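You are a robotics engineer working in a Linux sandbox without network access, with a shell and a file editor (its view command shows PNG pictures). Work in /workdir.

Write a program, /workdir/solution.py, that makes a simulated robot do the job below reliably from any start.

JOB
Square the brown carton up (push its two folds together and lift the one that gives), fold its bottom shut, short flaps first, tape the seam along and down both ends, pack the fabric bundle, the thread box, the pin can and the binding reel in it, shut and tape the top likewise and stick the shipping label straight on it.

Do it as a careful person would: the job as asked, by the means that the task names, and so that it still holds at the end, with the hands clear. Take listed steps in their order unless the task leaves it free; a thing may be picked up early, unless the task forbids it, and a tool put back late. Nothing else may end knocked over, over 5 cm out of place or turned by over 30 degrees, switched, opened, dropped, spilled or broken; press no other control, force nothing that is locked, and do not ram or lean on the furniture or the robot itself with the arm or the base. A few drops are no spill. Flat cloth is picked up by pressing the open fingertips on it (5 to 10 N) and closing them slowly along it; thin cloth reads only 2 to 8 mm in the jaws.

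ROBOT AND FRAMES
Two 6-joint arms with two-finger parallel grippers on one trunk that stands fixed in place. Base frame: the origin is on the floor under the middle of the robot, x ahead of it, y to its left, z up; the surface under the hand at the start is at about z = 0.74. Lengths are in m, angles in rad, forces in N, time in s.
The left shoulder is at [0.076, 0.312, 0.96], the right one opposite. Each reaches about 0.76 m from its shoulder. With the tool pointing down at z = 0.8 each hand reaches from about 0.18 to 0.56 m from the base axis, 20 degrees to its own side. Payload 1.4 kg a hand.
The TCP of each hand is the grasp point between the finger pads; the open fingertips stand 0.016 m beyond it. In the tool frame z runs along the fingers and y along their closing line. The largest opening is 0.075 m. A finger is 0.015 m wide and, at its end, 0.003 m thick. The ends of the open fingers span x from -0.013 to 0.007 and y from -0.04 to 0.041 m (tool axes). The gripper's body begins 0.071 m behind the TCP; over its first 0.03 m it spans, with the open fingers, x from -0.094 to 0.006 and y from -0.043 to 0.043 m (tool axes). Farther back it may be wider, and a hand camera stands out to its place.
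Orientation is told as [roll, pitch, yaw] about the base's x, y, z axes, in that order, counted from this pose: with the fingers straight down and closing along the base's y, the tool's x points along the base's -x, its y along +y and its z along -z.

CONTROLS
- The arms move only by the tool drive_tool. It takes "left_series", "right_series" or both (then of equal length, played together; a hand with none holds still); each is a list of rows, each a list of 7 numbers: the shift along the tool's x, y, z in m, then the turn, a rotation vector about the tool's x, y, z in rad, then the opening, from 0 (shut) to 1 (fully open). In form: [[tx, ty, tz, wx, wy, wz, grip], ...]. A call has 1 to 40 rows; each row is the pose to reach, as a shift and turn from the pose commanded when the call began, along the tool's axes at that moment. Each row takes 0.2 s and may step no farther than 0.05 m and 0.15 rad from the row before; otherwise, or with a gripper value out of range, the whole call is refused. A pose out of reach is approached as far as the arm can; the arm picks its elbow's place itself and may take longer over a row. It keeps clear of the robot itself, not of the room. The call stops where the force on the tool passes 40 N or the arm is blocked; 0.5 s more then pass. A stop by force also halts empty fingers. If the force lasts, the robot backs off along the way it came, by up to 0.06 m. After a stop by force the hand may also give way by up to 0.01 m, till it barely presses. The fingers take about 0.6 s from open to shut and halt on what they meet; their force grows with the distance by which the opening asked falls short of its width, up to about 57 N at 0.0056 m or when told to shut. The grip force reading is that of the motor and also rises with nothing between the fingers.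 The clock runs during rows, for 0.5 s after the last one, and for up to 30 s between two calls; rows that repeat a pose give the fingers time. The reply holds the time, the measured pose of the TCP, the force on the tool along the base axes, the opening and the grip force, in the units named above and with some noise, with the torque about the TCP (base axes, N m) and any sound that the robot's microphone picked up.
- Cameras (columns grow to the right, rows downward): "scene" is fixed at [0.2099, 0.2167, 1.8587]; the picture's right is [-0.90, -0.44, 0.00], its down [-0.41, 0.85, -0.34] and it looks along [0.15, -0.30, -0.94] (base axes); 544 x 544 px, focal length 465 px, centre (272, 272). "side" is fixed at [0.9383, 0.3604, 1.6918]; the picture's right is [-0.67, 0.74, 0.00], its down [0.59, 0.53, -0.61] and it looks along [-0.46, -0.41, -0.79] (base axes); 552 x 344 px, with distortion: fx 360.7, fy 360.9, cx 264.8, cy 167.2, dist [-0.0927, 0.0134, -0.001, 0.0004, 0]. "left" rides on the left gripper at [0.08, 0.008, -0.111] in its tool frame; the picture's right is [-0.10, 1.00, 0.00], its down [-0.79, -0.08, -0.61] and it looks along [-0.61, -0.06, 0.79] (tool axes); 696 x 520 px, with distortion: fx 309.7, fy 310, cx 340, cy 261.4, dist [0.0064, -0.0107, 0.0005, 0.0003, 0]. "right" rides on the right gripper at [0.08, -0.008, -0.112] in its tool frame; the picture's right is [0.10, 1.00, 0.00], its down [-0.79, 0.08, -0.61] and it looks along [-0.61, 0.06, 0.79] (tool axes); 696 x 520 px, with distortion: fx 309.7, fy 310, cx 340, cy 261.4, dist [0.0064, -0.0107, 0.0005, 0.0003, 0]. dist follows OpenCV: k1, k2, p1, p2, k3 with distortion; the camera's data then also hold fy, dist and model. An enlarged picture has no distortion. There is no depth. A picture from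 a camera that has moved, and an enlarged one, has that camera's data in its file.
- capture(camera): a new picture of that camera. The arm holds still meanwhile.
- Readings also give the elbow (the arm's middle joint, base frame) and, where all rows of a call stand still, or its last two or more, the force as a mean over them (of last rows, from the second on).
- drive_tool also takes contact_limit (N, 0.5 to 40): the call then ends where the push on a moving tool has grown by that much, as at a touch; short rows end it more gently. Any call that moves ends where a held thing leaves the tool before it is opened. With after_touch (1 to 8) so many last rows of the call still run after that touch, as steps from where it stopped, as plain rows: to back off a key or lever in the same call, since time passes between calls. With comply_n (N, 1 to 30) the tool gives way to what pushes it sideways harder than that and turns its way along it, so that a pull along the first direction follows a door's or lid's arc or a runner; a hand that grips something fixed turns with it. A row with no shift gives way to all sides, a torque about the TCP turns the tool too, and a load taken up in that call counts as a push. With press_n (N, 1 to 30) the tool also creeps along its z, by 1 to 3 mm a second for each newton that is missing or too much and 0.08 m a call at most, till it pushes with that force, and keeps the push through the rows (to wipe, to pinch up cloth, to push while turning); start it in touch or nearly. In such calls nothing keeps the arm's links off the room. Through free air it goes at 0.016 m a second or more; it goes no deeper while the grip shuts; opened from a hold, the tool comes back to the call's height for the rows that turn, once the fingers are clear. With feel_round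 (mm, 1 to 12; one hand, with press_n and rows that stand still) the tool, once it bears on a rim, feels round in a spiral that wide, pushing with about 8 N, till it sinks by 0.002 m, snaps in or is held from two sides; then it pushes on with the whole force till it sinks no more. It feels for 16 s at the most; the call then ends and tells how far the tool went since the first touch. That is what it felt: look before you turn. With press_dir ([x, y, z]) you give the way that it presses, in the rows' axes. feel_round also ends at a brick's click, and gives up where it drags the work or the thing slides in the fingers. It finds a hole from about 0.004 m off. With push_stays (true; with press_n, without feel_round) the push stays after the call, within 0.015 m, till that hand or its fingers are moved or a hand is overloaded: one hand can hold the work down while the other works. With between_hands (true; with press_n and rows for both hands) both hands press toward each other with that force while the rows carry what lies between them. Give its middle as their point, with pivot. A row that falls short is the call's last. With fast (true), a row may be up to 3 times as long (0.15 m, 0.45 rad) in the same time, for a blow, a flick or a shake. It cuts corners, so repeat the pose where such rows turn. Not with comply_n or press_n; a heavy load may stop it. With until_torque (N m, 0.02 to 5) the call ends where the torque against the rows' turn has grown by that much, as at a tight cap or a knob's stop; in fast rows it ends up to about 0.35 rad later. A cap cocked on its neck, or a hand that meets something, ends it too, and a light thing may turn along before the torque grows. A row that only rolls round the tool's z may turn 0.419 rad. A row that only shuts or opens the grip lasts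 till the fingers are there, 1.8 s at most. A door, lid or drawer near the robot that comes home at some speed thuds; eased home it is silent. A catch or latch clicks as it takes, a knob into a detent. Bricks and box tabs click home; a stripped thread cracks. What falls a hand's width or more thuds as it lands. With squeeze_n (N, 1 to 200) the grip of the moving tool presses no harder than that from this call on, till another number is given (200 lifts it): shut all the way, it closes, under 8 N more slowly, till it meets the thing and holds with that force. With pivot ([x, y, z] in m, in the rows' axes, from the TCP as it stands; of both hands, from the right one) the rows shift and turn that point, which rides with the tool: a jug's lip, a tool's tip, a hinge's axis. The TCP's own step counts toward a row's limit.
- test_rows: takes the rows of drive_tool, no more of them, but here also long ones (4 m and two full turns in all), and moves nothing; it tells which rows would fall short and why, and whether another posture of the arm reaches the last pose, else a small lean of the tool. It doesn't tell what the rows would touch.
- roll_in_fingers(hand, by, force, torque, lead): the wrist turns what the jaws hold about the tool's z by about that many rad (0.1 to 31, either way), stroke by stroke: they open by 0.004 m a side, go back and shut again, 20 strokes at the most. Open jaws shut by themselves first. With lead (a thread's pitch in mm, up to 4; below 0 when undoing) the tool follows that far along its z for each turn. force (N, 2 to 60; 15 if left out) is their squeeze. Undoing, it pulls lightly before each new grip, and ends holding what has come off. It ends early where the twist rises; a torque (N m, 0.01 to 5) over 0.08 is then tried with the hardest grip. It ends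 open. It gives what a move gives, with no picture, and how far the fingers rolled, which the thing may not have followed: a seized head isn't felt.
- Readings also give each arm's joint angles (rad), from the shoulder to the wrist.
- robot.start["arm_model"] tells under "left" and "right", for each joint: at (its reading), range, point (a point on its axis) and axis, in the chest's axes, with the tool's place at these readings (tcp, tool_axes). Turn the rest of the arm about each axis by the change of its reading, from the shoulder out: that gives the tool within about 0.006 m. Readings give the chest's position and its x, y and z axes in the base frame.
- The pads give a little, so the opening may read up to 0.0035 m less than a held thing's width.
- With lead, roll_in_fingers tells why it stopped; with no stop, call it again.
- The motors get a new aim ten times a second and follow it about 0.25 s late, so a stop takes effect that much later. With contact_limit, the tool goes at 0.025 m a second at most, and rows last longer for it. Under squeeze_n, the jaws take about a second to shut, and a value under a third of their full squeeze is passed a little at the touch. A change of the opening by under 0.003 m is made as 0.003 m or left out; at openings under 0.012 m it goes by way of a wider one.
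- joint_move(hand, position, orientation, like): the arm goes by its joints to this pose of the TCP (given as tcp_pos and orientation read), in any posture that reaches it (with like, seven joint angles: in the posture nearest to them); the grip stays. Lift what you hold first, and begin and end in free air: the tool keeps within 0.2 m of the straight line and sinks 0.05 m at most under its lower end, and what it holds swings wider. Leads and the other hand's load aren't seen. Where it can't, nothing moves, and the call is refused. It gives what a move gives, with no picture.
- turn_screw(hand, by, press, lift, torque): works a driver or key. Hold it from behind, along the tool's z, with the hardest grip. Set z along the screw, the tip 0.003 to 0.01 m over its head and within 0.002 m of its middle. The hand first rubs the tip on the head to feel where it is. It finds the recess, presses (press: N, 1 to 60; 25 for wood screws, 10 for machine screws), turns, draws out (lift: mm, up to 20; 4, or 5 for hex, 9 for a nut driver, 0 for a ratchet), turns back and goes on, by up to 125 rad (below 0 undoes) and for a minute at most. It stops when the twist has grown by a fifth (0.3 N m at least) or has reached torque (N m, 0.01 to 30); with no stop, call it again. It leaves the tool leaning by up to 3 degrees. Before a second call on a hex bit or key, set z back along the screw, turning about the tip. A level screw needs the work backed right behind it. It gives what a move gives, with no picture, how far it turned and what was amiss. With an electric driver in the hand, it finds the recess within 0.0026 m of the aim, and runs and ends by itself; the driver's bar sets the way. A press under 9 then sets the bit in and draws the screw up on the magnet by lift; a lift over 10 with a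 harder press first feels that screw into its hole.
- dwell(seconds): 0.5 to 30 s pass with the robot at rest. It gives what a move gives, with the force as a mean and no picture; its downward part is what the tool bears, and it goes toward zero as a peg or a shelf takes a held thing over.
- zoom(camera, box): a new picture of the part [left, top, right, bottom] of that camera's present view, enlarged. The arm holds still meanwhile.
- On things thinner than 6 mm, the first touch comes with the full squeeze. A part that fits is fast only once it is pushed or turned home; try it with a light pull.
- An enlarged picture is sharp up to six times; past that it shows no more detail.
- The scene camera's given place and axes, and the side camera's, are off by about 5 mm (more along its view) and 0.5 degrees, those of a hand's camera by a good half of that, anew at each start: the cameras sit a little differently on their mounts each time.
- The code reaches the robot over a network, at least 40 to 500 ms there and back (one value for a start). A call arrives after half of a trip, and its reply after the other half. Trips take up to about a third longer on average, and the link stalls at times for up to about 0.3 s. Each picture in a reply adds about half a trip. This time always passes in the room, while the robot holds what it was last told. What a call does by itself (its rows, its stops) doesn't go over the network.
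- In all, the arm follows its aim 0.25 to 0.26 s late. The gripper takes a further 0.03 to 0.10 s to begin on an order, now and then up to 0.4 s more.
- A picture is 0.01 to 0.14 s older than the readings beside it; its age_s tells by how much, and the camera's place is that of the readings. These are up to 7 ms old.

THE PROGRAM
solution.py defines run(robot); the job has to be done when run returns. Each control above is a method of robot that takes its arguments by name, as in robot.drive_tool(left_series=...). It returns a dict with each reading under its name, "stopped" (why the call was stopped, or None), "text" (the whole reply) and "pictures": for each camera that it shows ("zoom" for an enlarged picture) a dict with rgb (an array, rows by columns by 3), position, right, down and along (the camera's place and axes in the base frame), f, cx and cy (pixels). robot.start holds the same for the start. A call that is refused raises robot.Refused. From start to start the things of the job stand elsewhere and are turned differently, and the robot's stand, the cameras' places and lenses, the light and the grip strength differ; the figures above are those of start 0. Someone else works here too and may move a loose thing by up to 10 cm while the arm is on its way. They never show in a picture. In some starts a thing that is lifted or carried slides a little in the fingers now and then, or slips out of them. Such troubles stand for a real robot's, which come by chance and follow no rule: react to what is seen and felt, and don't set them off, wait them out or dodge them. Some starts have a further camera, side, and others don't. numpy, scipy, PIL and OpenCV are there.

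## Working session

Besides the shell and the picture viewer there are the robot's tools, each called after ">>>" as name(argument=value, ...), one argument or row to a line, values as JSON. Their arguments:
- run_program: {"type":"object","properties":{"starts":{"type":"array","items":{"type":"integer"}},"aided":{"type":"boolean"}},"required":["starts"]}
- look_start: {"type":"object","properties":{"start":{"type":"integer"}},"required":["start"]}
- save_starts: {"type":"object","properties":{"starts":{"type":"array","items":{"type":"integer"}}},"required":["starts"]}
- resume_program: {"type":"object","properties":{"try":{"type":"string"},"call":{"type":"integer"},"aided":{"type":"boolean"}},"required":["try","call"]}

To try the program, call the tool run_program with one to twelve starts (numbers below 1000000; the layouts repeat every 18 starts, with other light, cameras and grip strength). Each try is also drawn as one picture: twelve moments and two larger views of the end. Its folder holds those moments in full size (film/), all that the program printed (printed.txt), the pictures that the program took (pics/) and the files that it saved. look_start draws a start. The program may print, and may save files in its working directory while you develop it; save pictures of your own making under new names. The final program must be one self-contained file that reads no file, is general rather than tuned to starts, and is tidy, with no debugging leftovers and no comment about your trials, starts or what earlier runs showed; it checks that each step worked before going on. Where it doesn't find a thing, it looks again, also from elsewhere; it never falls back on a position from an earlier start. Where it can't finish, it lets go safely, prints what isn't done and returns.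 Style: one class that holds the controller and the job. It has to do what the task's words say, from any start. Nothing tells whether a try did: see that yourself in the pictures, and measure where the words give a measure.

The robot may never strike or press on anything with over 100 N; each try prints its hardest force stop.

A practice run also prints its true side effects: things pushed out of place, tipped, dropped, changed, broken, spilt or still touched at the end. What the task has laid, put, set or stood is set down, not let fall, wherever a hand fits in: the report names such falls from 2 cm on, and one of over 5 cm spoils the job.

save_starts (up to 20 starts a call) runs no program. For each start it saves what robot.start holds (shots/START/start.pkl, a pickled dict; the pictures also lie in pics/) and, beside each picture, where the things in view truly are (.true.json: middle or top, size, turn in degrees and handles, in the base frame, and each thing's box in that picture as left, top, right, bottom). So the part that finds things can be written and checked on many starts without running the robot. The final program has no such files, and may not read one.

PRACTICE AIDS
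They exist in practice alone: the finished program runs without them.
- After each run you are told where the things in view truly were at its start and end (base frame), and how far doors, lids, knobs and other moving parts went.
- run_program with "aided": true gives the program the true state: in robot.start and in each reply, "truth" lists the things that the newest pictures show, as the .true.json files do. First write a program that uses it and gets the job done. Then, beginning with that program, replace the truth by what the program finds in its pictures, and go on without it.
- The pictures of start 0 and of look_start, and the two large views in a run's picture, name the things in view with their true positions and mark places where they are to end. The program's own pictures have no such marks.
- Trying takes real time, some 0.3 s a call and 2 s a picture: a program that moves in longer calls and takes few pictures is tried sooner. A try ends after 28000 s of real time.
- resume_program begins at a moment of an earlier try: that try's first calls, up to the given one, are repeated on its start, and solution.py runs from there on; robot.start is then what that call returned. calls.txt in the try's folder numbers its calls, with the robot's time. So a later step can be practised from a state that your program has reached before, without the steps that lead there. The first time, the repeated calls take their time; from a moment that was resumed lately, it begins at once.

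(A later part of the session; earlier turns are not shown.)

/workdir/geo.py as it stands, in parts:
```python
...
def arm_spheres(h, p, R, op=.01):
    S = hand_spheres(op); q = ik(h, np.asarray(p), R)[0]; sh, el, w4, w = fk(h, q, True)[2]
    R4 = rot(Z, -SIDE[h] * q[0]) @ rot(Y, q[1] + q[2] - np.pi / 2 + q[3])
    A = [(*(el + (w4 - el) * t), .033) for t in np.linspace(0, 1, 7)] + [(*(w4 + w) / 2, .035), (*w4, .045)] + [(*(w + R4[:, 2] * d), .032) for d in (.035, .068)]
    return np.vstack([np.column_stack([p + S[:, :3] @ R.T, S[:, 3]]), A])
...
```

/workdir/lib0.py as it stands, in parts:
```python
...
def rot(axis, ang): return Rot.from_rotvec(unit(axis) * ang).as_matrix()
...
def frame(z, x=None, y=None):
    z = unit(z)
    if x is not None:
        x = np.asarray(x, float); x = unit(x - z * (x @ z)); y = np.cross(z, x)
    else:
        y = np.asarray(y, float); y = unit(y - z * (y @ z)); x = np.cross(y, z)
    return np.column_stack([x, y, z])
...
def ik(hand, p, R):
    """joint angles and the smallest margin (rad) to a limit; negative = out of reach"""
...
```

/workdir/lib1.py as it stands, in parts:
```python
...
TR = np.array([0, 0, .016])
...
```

```bash
cd /workdir
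cat > t2.py <<'E'
exec(open('lib0.py').read()+open('lib1.py').read()+open('geo.py').read())
import itertools
for x,al,ro in itertools.product((.46,.5),(45,60),(90,-90)):
    out=[]
    for ph,z in ((10,.8215),(20,.8215),(30,.8215),(20,.9),(90,.9),(110,.86),(110,.82),(110,.79),(120,.82)):
        a=np.radians(al); d=rot(Y,np.radians(ph))@X; R=frame(-Y*np.cos(a)+d*np.sin(a),x=-d)@rot(Z,np.radians(ro)); p=np.array([x,.105,z])-R@TR
        S=arm_spheres('left',p,R,.0); out.append(f"{ik('left',p,R)[1]:.2f}/{(S[:,2]-S[:,3]).min()-.74:.3f}")
    print(x,al,ro,*out)
E
python3 t2.py
```

```text
0.46 45 90 -0.08/-0.008 0.24/0.012 0.56/0.034 0.53/0.090 0.58/0.157 0.15/0.117 0.26/0.077 0.31/0.047 -0.20/0.061
0.46 45 -90 -1.03/-0.007 -0.98/0.004 -0.94/0.016 -0.98/0.082 -0.83/0.157 -0.86/0.117 -0.86/0.077 -0.86/0.047 -0.88/0.076
0.46 60 90 -0.11/-0.005 0.26/0.019 0.54/0.045 0.48/0.098 0.44/0.158 -0.13/0.118 0.04/0.078 0.12/0.048 -0.28/0.078
0.46 60 -90 -1.01/-0.003 -0.94/0.011 -0.88/0.027 -0.94/0.089 -0.76/0.158 -0.80/0.118 -0.80/0.078 -0.80/0.048 -0.84/0.078
0.5 45 90 0.06/-0.008 0.36/0.012 0.67/0.034 0.68/0.090 0.36/0.157 -0.17/0.117 -0.11/0.077 -0.10/0.047 -0.40/0.061
0.5 45 -90 -1.04/-0.007 -1.00/0.004 -0.95/0.016 -1.00/0.082 -0.85/0.157 -0.88/0.117 -0.88/0.077 -0.88/0.047 -0.90/0.076
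0.5 60 90 0.02/-0.005 0.37/0.019 0.71/0.045 0.64/0.098 0.20/0.158 -0.36/0.118 -0.30/0.078 -0.28/0.048 -0.62/0.078
0.5 60 -90 -1.02/-0.003 -0.96/0.011 -0.90/0.027 -0.96/0.089 -0.79/0.158 -0.83/0.118 -0.83/0.078 -0.83/0.048 -0.86/0.078
```

```bash
cd /workdir && ls
```

```text
cam.py
dry.py
e1.py
e10.py
e11.py
e12.py
e13.py
e14.py
e15.py
e16.py
e17.py
e18.py
e19.py
e2.py
e20.py
e21.py
e22.py
e23.py
e24.py
e25.py
e26.py
e3.py
e4.py
e5.py
e6.py
e7.py
e8.py
e9.py
geo.py
kin.py
lg.py
lib0.py
lib1.py
maps.py
mk.py
mont.py
pics
runs
shots
solution.py
start0
t.py
t2.py
v
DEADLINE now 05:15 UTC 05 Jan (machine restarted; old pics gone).
Runs 046/047 (e22.py, lib1 Gun class): tape pays out ('heard: rip' in reply text) when roller is pressed on end wall with 5.5 N (not with 2.8 N), on top with ~3 N down. Pay-out tension tiny (<1 N). Roller soft: .17 N/mm, z and m coupled; roller touches wall at u=.110, top at z=+.018 (read).
Run 048 (e22.py): tape from wall (6 N) over the edge to u=.017 holds both flaps at 90 after left lifts. 048_start5@121 (log 48 last) = half taped, left lifted.
Run 049: tape is laid only where roller presses >=~3 N (short gaps get filled); 'heard: snap' when roller is ~.12 from last stuck point. Last wall needs left brace on far flap: only has clearance at psi -40..-45 (tip u=0,m=.055, z=-Z+.35rad-.4tang, J6 roll -100). geo.gun_spheres/gun_pose.
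PLAN: short flaps+hold at psi -85; far pinch carries to -62; near pinch carries to -42; tape; two-fingertip press rotates to -90; two 90deg two-hand squeeze turns on end walls (tools sweep forward->down).
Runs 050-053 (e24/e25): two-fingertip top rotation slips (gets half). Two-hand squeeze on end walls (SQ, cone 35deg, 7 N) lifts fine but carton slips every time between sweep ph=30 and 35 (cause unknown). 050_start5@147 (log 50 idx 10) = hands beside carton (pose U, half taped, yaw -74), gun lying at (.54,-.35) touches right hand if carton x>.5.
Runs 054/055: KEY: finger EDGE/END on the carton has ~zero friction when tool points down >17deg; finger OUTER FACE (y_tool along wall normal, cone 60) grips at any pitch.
```

```bash
cd /workdir && cat lib0.py lib1.py geo.py mk.py dry.py
```

```text
import numpy as np, pickle
from scipy.spatial.transform import Rotation as Rot
np.set_printoptions(precision=4, suppress=True, linewidth=170)
X, Y, Z = np.eye(3)
DOWN = np.diag([-1., 1., -1.])
SIDE = {'left': 1., 'right': -1.}
LIM = np.array([[-2.58, 3.0], [-1.535, 2.059], [0.035, 3.054], [-1.535, 1.535], [0.035, 3.106], [-2.059, 2.059]])
def unit(v):
    v = np.asarray(v, float); return v / np.linalg.norm(v)
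def rot(axis, ang): return Rot.from_rotvec(unit(axis) * ang).as_matrix()
def rv(R): return Rot.from_matrix(R).as_rotvec()
def frame(z, x=None, y=None):
    z = unit(z)
    if x is not None:
        x = np.asarray(x, float); x = unit(x - z * (x @ z)); y = np.cross(z, x)
    else:
        y = np.asarray(y, float); y = unit(y - z * (y @ z)); x = np.cross(y, z)
    return np.column_stack([x, y, z])
def rpy2R(o): return Rot.from_euler('xyz', o).as_matrix() @ DOWN
def R2rpy(R): return Rot.from_matrix(R @ DOWN.T).as_euler('xyz')
L1, L2, A2, L3, LT, OT = 0.264, np.hypot(.245, .06), np.arctan2(.06, .245), 0.074, 0.1663, 0.044
R0 = np.array([[0, 0, 1.], [0, 1, 0], [-1, 0, 0]])
def fk(hand, q, full=False):
    s = SIDE[hand]
    Rb = rot(Z, -s * q[0])
    sh = np.array([.06, .3 * s, .96]) + Rb @ [.02, 0, 0]
    el = sh + Rb @ rot(Y, q[1]) @ [0, 0, L1]
    a = q[1] + q[2] - np.pi / 2
    w4 = el + Rb @ rot(Y, a) @ [.245, 0, .06]
    R4 = Rb @ rot(Y, a + q[3])
    w = w4 + R4 @ [L3, 0, 0]
    R = R4 @ rot(Z, s * (q[4] - np.pi / 2)) @ rot(X, -s * q[5]) @ R0
    p = w + R @ [OT, 0, LT]
    return (p, R, [sh, el, w4, w]) if full else (p, R)
def ik(hand, p, R):
    """joint angles and the smallest margin (rad) to a limit; negative = out of reach"""
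    s = SIDE[hand]
    w = p - R @ [OT, 0, LT]
    d = w - [.06, .3 * s, .96]
    yaw = np.arctan2(d[1], d[0])
    Rb = rot(Z, yaw)
    z = Rb.T @ R[:, 2]
    b = np.arcsin(np.clip(z[1], -1, 1))
    pitch = np.arctan2(-z[2], z[0])
    if pitch < -2.0: pitch += 2 * np.pi
    M = (Rb @ rot(Y, pitch) @ rot(Z, b)).T @ R @ R0.T
    roll = np.arctan2(M[2, 1], M[1, 1])
    r = np.hypot(d[0], d[1]) - .02 - L3 * np.cos(pitch); h = d[2] + L3 * np.sin(pitch)
    D = np.hypot(r, h)
    c = (D * D - L1 * L1 - L2 * L2) / (2 * L1 * L2)
    e = np.arccos(np.clip(c, -1, 1))
    q2 = np.arctan2(r, h) - np.arctan2(L2 * np.sin(e), L1 + L2 * np.cos(e))
    q3 = e + A2
    q = np.array([-s * yaw, q2, q3, pitch - (q2 + q3 - np.pi / 2), s * b + np.pi / 2, -s * roll])
    m = min((q - LIM[:, 0]).min(), (LIM[:, 1] - q).min(), (L1 + L2 - D) * 10)
    return q, m
def jac(hand, q):
    p, R = fk(hand, q); J = np.zeros((6, 6))
    for i in range(6):
        d = np.zeros(6); d[i] = 1e-5; p1, R1 = fk(hand, q + d)
        J[:3, i] = (p1 - p) / 1e-5; J[3:, i] = rv(R1 @ R.T) / 1e-5
    return J
class Ctl:
    def __init__(s, robot):
        s.r = robot; s.last = robot.start; s.n = 0; s.log = []
        s.cmd = {h: s.pose(h) for h in SIDE}
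        s.grip = {h: min(1., s.last[h + '_opening'] / .0749) for h in SIDE}
    def pose(s, h): return np.array(s.last[h + '_tcp_pos']), rpy2R(s.last[h + '_orientation'])
    def q(s, h): return np.array(s.last[h + '_joint angles'])[[0, 1, 3, 4, 5, 6]]
    def call(s, name, **k):
        r = getattr(s.r, name)(**k); s.n += 1
        if 'left_tcp_pos' in r or 'right_tcp_pos' in r: s.last = {**s.last, **r}
        if 'truth' in r: s.truth = {**getattr(s, 'truth', {}), **{t['name']: t for t in r['truth']}}
        for l in r.get('text', '').splitlines() * (name != 'test_rows'):
            if any(w in l for w in ('out of reach', 'leant', 'sound', 'heard', 'left the')): print('   NOTE', s.n, l[:50], l[-110:] if len(l) > 160 else l[50:])
        s.log.append((name, {a: b for a, b in r.items() if a != 'pictures'}, dict(s.cmd)))
        return r
    def save(s): pickle.dump(s.log, open('log.pkl', 'wb'))
    def play(s, paths, **k):
        """paths: hand -> list of (p, R, grip)"""
        n = max(len(v) for v in paths.values())
        paths = {h: v + [v[-1]] * (n - len(v)) for h, v in paths.items()}
        for i in range(0, n, 40):
            a = {}
            for h, v in paths.items():
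                p0, R0_ = s.cmd[h]
                a[h + '_series'] = [[*map(float, R0_.T @ (p - p0)), *map(float, rv(R0_.T @ R)), float(g)] for p, R, g in v[i:i + 40]]
            for h, v in paths.items():
                p, R, g = v[min(i + 39, n - 1)]; s.cmd[h] = (p, R); s.grip[h] = g
            r = s.call('drive_tool', **a, **k)
            if r['stopped']:
                print('   STOPPED', s.n, r['stopped'])
                for h in paths: s.cmd[h] = s.pose(h)
                break
        return r
    def line(s, h, wps, v=.03, w=.1):
        p0, R0_ = s.cmd[h]; g0 = s.grip[h]; out = []
        for wp in wps:
            p, R, g = (list(wp) + [None, None])[:3]
            p = p0 if p is None else np.asarray(p, float); R = R0_ if R is None else R; g = g0 if g is None else g
            d = rv(R @ R0_.T); n = max(1, int(np.ceil(max(np.linalg.norm(p - p0) / v, np.linalg.norm(d) / w))))
            for i in range(1, n + 1):
                out.append((p0 + (p - p0) * i / n, Rot.from_rotvec(d * i / n).as_matrix() @ R0_, g0 + (g - g0) * i / n))
            p0, R0_, g0 = p, R, g
        m = min(ik(h, p, R)[1] for p, R, g in out)
        if m < 0: print('   WARN unreachable', h, round(m, 3))
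        return out
    def jline(s, h, wps, v=.04, w=.12):
        q0 = ik(h, *s.cmd[h])[0]; g0 = s.grip[h]; out = []
        for wp in wps:
            p, R, g = (list(wp) + [None])[:3]; g = g0 if g is None else g
            q, m = ik(h, np.asarray(p, float), R)
            if m < 0: print('   WARN unreachable', h, round(m, 3), q)
            q = np.clip(q, LIM[:, 0], LIM[:, 1])
            T = [fk(h, q0 + (q - q0) * t) for t in np.linspace(0, 1, 21)]
            n = max(1, int(np.ceil(20 * max(max(np.linalg.norm(a[0] - b[0]) / v, np.linalg.norm(rv(a[1] @ b[1].T)) / w) for a, b in zip(T, T[1:])))))
            out += [(*fk(h, q0 + (q - q0) * i / n), g0 + (g - g0) * i / n) for i in range(1, n + 1)]
            q0, g0 = q, g
        return out
    def go(s, h, *wps, v=.03, w=.1, **k): return s.play({h: s.line(h, wps, v, w)}, **k)
    def jgo(s, h, *wps, **k): return s.play({h: s.jline(h, wps)}, **k)
    def st(s, h, tag=''):
        p, R = s.pose(h); c = s.cmd[h]
        print(f"{s.n} {tag} {h[0]} p {p} err {(p - c[0]) * 1000} rerr {np.degrees(rv(R @ c[1].T)).round(1)} F {s.last[h + '_ft_force']} op {s.last[h + '_opening']} gf {s.last[h + '_grasp_force']}")
CAM_P = {'left': np.array([.08, .008, -.111]), 'right': np.array([.08, -.008, -.112])}
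CAM_Z = {'left': unit([-.61, -.06, .79]), 'right': unit([-.61, .06, .79])}
def view(h, target, dist, R):
    """TCP place so that the hand camera looks at target from dist"""
    return np.asarray(target) - R @ (CAM_P[h] + CAM_Z[h] * dist)
def T(c, tag='', cap=None):
    if cap: c.call('capture', camera=cap)
    t = c.truth; b = t.get('brown carton', {})
    print(c.n, tag, 'C', b.get('centre'), b.get('yaw'), b.get('tilt'), ' '.join(''.join(w[0] for w in n.split()[2:]) + f"={v['now']:.0f}" for n, v in sorted(t.items()) if 'now' in v))
KQ = np.array([80, 80, 80, 10, 10, 10.]); FR = np.array([.005, .018, .018, .015, .007, .008])
def ff(h, p, R, F):
    q, m = ik(h, np.asarray(p, float), R)
    qc = q + jac(h, q)[:3].T @ np.asarray(F, float) / KQ
    if m < 0 or (qc < LIM[:, 0]).any() or (qc > LIM[:, 1]).any() or qc[2] < A2: print('   WARN ff', h, q, qc)
    return fk(h, qc)
def force(c, h):
    """force that the tool exerts"""
    q = c.q(h); e = ik(h, *c.cmd[h])[0] - q
    w = 1 / (FR * KQ)
    return np.linalg.lstsq(jac(h, q)[:3].T * w[:, None], e * KQ * w, rcond=None)[0]
def S(c, *hs):
    for h in hs: print(f'   {h[0]} p', c.pose(h)[0].round(3), 'F', force(c, h).round(1), end='')
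    print()
def W(h, p, R, F=(0, 0, 0), g=None): return (*ff(h, p, R, F), g)
def zoom_at(c, cam, P, half):
    if cam in SIDE:
        p, R = c.pose(cam); S0 = c.r.start['pictures'][cam] if 'pictures' in c.r.start and cam in c.r.start['pictures'] else None
        s = -SIDE[cam]
        A = np.array([unit([.10 * s, 1, 0]), unit([-.79, .08 * s, -.61]), CAM_Z[cam]]) @ R.T
        v = A @ (np.asarray(P) - p - R @ CAM_P[cam]); u = v[:2] / v[2] * 310 + [340, 261]; r = half / v[2] * 310; size = (696, 520)
    else:
        if cam not in c.__dict__.setdefault('fix', {}): c.fix[cam] = c.call('capture', camera=cam)['pictures'][cam]
        S0 = c.fix[cam]
        v = np.array([S0['right'], S0['down'], S0['along']]) @ (np.asarray(P) - S0['position']); u = v[:2] / v[2] * S0['f'] + [S0['cx'], S0['cy']]; r = half / v[2] * S0['f']; size = S0['rgb'].shape[1::-1]
    k = size[1] / size[0]
    box = [max(0, u[0] - r), max(0, u[1] - r * k), min(size[0], u[0] + r), min(size[1], u[1] + r * k)]
    return c.call('zoom', camera=cam, box=[int(b) for b in box])
def resume(c, log, n):
    c.cmd = {h: (np.array(v[0]), np.array(v[1])) for h, v in log.items()}
def A(c, *names): return ' '.join(f"{n}={c.truth['brown carton ' + FULL[n]]['now']:.1f}" for n in names)
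FULL = {a[0] + b[0] + 'f': f'{a} {b} flap' for a in ('left', 'right', 'front', 'back') for b in ('top', 'bottom')}
FULL.update({a[0] + 'w': a + ' wall' for a in ('left', 'right', 'back')})
def P(c, n): return np.array(c.truth['brown carton ' + FULL[n]]['centre'])
TR = np.array([0, 0, .016])
def tip(c, h): return c.pose(h)[0] + c.pose(h)[1] @ TR
def WT(h, p, R, F=(0, 0, 0), g=.02): return W(h, np.asarray(p) - R @ TR, R, F, g)
def now(c, n): return c.truth['brown carton ' + FULL[n]]['now']
def piv(c, n): return np.array(c.truth['brown carton ' + FULL[n]]['pivot'])
def yawR(d): return rot(Z, np.radians(d))
def GG(tau, flip):
    t = np.radians(tau); return frame(np.sin(t) * X - np.cos(t) * Z, y=-Y if flip else Y)
def E(c, h, tag=''):
    p, R = c.pose(h); cp, cR = c.cmd[h]
    print(c.n, tag, h[0], p.round(3), 'e', ((p - cp) * 1000).round().astype(int), 'r', np.degrees(rv(R @ cR.T)).round(1), 'op', c.last[h + '_opening'])
def TT(c, n):
    t = c.truth.get(n); print('  ', n, t and {k: v for k, v in t.items() if k not in ('name', 'box', 'size')})
def WW(h, p, R, Fs, g=None):
    """Fs: list of (world point, force exerted by the tool)"""
    q, m = ik(h, np.asarray(p, float), R); J = jac(h, q)
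    qc = q + sum(J[:3].T @ np.asarray(F, float) + J[3:].T @ np.cross(P - p, F) for P, F in Fs) / KQ
    if m < 0 or (qc < LIM[:, 0]).any() or (qc > LIM[:, 1]).any() or qc[2] < A2: print('   WARN WW', h, q.round(2), qc.round(2))
    return (*fk(h, qc), g)
GA, GT, GW = -.018, 15, 3.9
def gunR(psi, gam):
    s = yawR(psi) @ X; g = np.radians(gam); a = -Z * np.cos(g) + s * np.sin(g); b = s * np.cos(g) + Z * np.sin(g)
    return np.column_stack([a, b, np.cross(a, b)])
def WG(roller, psi, gam, F=(0, 0, 0)):
    G = gunR(psi, gam); roller = np.asarray(roller, float); p = roller + G @ [GA - .167, .03, 0]
    return WW('right', p, G @ GG(GT, 1), [(roller, np.asarray(F, float)), (p + G @ [.05 - GA, .01, 0], Z * GW)], 0)
def roller(c):
    p, R = c.pose('right'); G = R @ GG(GT, 1).T
    return p - G @ [GA - .167, .03, 0]
def gforce(c):
    h = 'right'; q = c.q(h); e = (ik(h, *c.cmd[h])[0] - q) * KQ; J = jac(h, q); p, R = c.pose(h); G = R @ GG(GT, 1).T
    e = e - J[:3].T @ Z * GW - J[3:].T @ np.cross(G @ [.05 - GA, .01, 0], Z * GW)
    M = np.column_stack([J[:3].T @ f + J[3:].T @ np.cross(roller(c) - p, f) for f in np.eye(3)]); w = 1 / (FR * KQ)
    return np.linalg.lstsq(M * w[:, None], e * w, rcond=None)[0]
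def GS(c, tag=''): print(c.n, tag, 'roller', roller(c).round(3), 'F', gforce(c).round(1), 'op', c.last['right_opening'])
def GTr(c):
    c.call('capture', camera='scene'); t = c.truth.get('red tape gun')
    if t: print('   gun', t['centre'], t['yaw'], t['tilt'], t['foot_top_z'], t.get('handles'), 'read ctr', (roller(c) + c.pose('right')[1] @ GG(GT, 1).T @ [-.137, .048, 0]).round(3))
def CC(c, tag=''):
    t = c.truth; b = t['brown carton']
    print(c.n, tag, 'C', b['centre'], b['yaw'], b['tilt'], ' '.join(f"{k}={t['brown carton ' + v]['now']:.0f}" for k, v in FULL.items() if 'brown carton ' + v in t and k not in ('rw', 'bw') and abs(t['brown carton ' + v]['now']) > 1.5))
def relax(h, p, R, m=.06):
    ax = np.cross(np.asarray(p) - [.06, .3 * SIDE[h], p[2]], Z)
    for t in range(0, 60, 2):
        R1 = rot(ax, np.radians(t)) @ R
        if ik(h, np.asarray(p), R1)[1] > m: return R1
    return R
def flap(c, n):
    t = c.truth['brown carton ' + FULL[n]]; H = np.array(t['pivot']); m = np.cross(t['axis'], Z)
    return H, unit(m * [1, 1, 0])
def farc(Hm, a, r=.055, off=.006, u=0):
    H, m = Hm; a = np.radians(a); n = -np.cos(a) * m + np.sin(a) * Z
    return H + (np.sin(a) * m + np.cos(a) * Z) * r + n * off + u * np.cross(Z, m), n
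class Gun:
    """roller servo; coordinates u (along s), m, z from the top's centre C"""
    def __init__(g, c, C, psi):
        g.c = c; g.C = np.asarray(C, float); g.psi = psi; g.s = yawR(psi) @ X; g.B = np.column_stack([g.s, np.cross(Z, g.s), Z]); g.o = np.zeros(3)
    def pos(g): return g.B.T @ (roller(g.c) - g.C)
    def force(g):
        c = g.c; h = 'right'; q = c.q(h); e = (ik(h, *c.cmd[h])[0] - q) * KQ; J = jac(h, q); p, R = c.pose(h); G = R @ GG(GT, 1).T
        e = e - J[:3].T @ Z * GW - J[3:].T @ np.cross(G @ [.05 - GA, .01, 0], Z * GW)
        M = np.column_stack([J[:3].T @ f + J[3:].T @ np.cross(roller(c) - p, f) for f in (g.s, Z)]); w = 1 / (FR * KQ)
        return np.linalg.lstsq(M * w[:, None], e * w, rcond=None)[0]
    def wp(g, u, z, gam, fs=0, fz=0): return WG(g.C + g.B @ (np.array([u, 0, z]) + g.o), g.psi, gam, g.s * fs + Z * fz)
    def go(g, *wps, tag='', v=.006, **k):
        r = g.c.go('right', *[g.wp(*w) for w in wps], v=v, **k); t = g.c.truth['brown carton'] if hasattr(g.c, 'truth') else {}
        print(g.c.n, tag, 'want', tuple(round(float(a), 3) for a in wps[-1]), 'at', (g.pos() * 1000).round().astype(int), 'F', g.force().round(1), t.get('centre'), t.get('yaw'), t.get('tilt'))
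def hand_spheres(op):
    S = []
    for sg in (1, -1):
        for x, z, r in ((0, .012, .004), (-.004, -.004, .007), (-.008, -.02, .011), (-.028, -.02, .008), (-.008, -.048, .015), (-.035, -.045, .014), (-.06, -.052, .013), (-.082, -.058, .011)):
            S.append((x, sg * (op / 2 + r * .8), z, r))
    for x in (-.005, -.031, -.057, -.083):
        for y in (-.032, 0, .032): S.append((x, y, -.075, .014))
    for z in (-.105, -.135, -.166, -.2): S.append((-.044, 0, z, .033))
    S += [(0, 0, -.118, .007), (.025, 0, -.118, .007), (.05, 0, -.118, .007), (.075, 0, -.118, .007), (.092, 0, -.12, .016)]
    return np.array(S)
def arm_spheres(h, p, R, op=.01):
    S = hand_spheres(op); q = ik(h, np.asarray(p), R)[0]; sh, el, w4, w = fk(h, q, True)[2]
    R4 = rot(Z, -SIDE[h] * q[0]) @ rot(Y, q[1] + q[2] - np.pi / 2 + q[3])
    A = [(*(el + (w4 - el) * t), .033) for t in np.linspace(0, 1, 7)] + [(*(w4 + w) / 2, .035), (*w4, .045)] + [(*(w + R4[:, 2] * d), .032) for d in (.035, .068)]
    return np.vstack([np.column_stack([p + S[:, :3] @ R.T, S[:, 3]]), A])
def gap(A, B):
    D = np.linalg.norm(A[:, None, :3] - B[None, :, :3], axis=2) - A[:, None, 3] - B[None, :, 3]
    i = np.unravel_index(D.argmin(), D.shape); return round(float(D[i]), 3), int(i[0]), int(i[1])
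GUN_S = np.array([(a, 0, 0, .018) for a in np.linspace(-.115, 0, 6)] + [(.06 + .03 * np.cos(t), .029 + .03 * np.sin(t), 0, .033) for t in np.arange(8) * np.pi / 4] + [(.16, -.02, w, .02) for w in (-.012, .012)] + [(.125, -.01, 0, .028)])
def gun_spheres(p, R):
    G = R @ GG(GT, 1).T; return np.column_stack([p + (GUN_S[:, :3] - [GA, 0, 0]) @ G.T, GUN_S[:, 3]])
def gun_pose(roller, psi, gam):
    G = gunR(psi, gam); return roller + G @ [GA - .167, .03, 0], G @ GG(GT, 1)
#!/usr/bin/env python3
"""mk.py exp.py [run call]: build solution.py; with run+call embeds the commanded poses at that call as CMD"""
import sys,pickle,glob
s=open('lib0.py').read()+open('lib1.py').read()+open('geo.py').read()
if len(sys.argv)>2:
    a=sys.argv[2].split('_'); d=glob.glob(f'runs/{int(a[0]):03d}_start'+(a[1] if len(a)>1 else '*'))[0]; log=pickle.load(open(d+'/log.pkl','rb')); n=int(sys.argv[3]); e=log[n-1] if n>0 else log[-1]
    s+='CMD='+repr({h:(v[0].tolist(),v[1].tolist()) for h,v in e[2].items()})+'\n'
    print(d,len(log),open(d+'/calls.txt').read().splitlines()[-1])
open('solution.py','w').write(s+open(sys.argv[1]).read())
#!/usr/bin/env python3
"""dry.py start: run solution.py on a perfect kinematic robot (reach warnings only)"""
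import sys,pickle,numpy as np,os
ns={}; exec(open('solution.py').read(),ns)
import glob
TRUTH=[]
if len(sys.argv)>2:
    d={}
    for n,r,c in pickle.load(open(glob.glob(f'runs/{int(sys.argv[2]):03d}_start{sys.argv[1]}')[0]+'/log.pkl','rb'))[:int(sys.argv[3]) if len(sys.argv)>3 else None]: d.update({t['name']:t for t in r.get('truth',[])})
    TRUTH=list(d.values())
class Rb:
    class Refused(Exception): pass
    def __init__(s,n):
        s.start=pickle.load(open(f'shots/{n}/start.pkl','rb')); s.s=dict(s.start)
        s.p={h:(np.array(s.s[h+'_tcp_pos']),ns['rpy2R'](s.s[h+'_orientation'])) for h in ('left','right')}
        if 'CMD' in ns:
            s.p={h:(np.array(v[0]),np.array(v[1])) for h,v in ns['CMD'].items()}; s.upd(); s.start=dict(s.s)
    def upd(s):
        for h,(p,R) in s.p.items():
            q=ns['ik'](h,p,R)[0]; s.s.update({h+'_tcp_pos':p,h+'_orientation':ns['R2rpy'](R),h+'_joint angles':np.insert(q,2,0)})
        s.s.update(stopped=None,text='')
    def drive_tool(s,**k):
        for h in s.p:
            if h+'_series' in k:
                a=np.array(k[h+'_series']); d=np.diff(np.vstack([np.zeros(7),a]),axis=0)
                if np.linalg.norm(d[:,:3],axis=1).max()>.05: print('LONG ROW')
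                p,R=s.p[h]; s.p[h]=(p+R@a[-1,:3],R@ns['Rot'].from_rotvec(a[-1,3:6]).as_matrix())
        g=ns['gap'](*[ns['arm_spheres'](h,*s.p[h],.075*k.get(h+'_series',[[.3]])[-1][-1]) for h in s.p]); s.k=s.__dict__.get('k',0)+1
        if g[0]<.04: print('gap',s.k,g)
        s.upd(); return dict(s.s)
    def __getattr__(s,n):
        return lambda **k: {**s.s,'pictures':{**s.start['pictures'],'zoom':s.start['pictures']['scene']},'truth':TRUTH,'stopped':None}
import builtins; pr=builtins.print
ns['print']=lambda *a,**k: pr(*a,**k) if a and any(w in str(a[0]) for w in ('WARN','LONG')) else None
os.chdir('/workdir'); r=Rb(int(sys.argv[1])); os.chdir('/tmp'); ns['run'](r); pr('dry ok')
```

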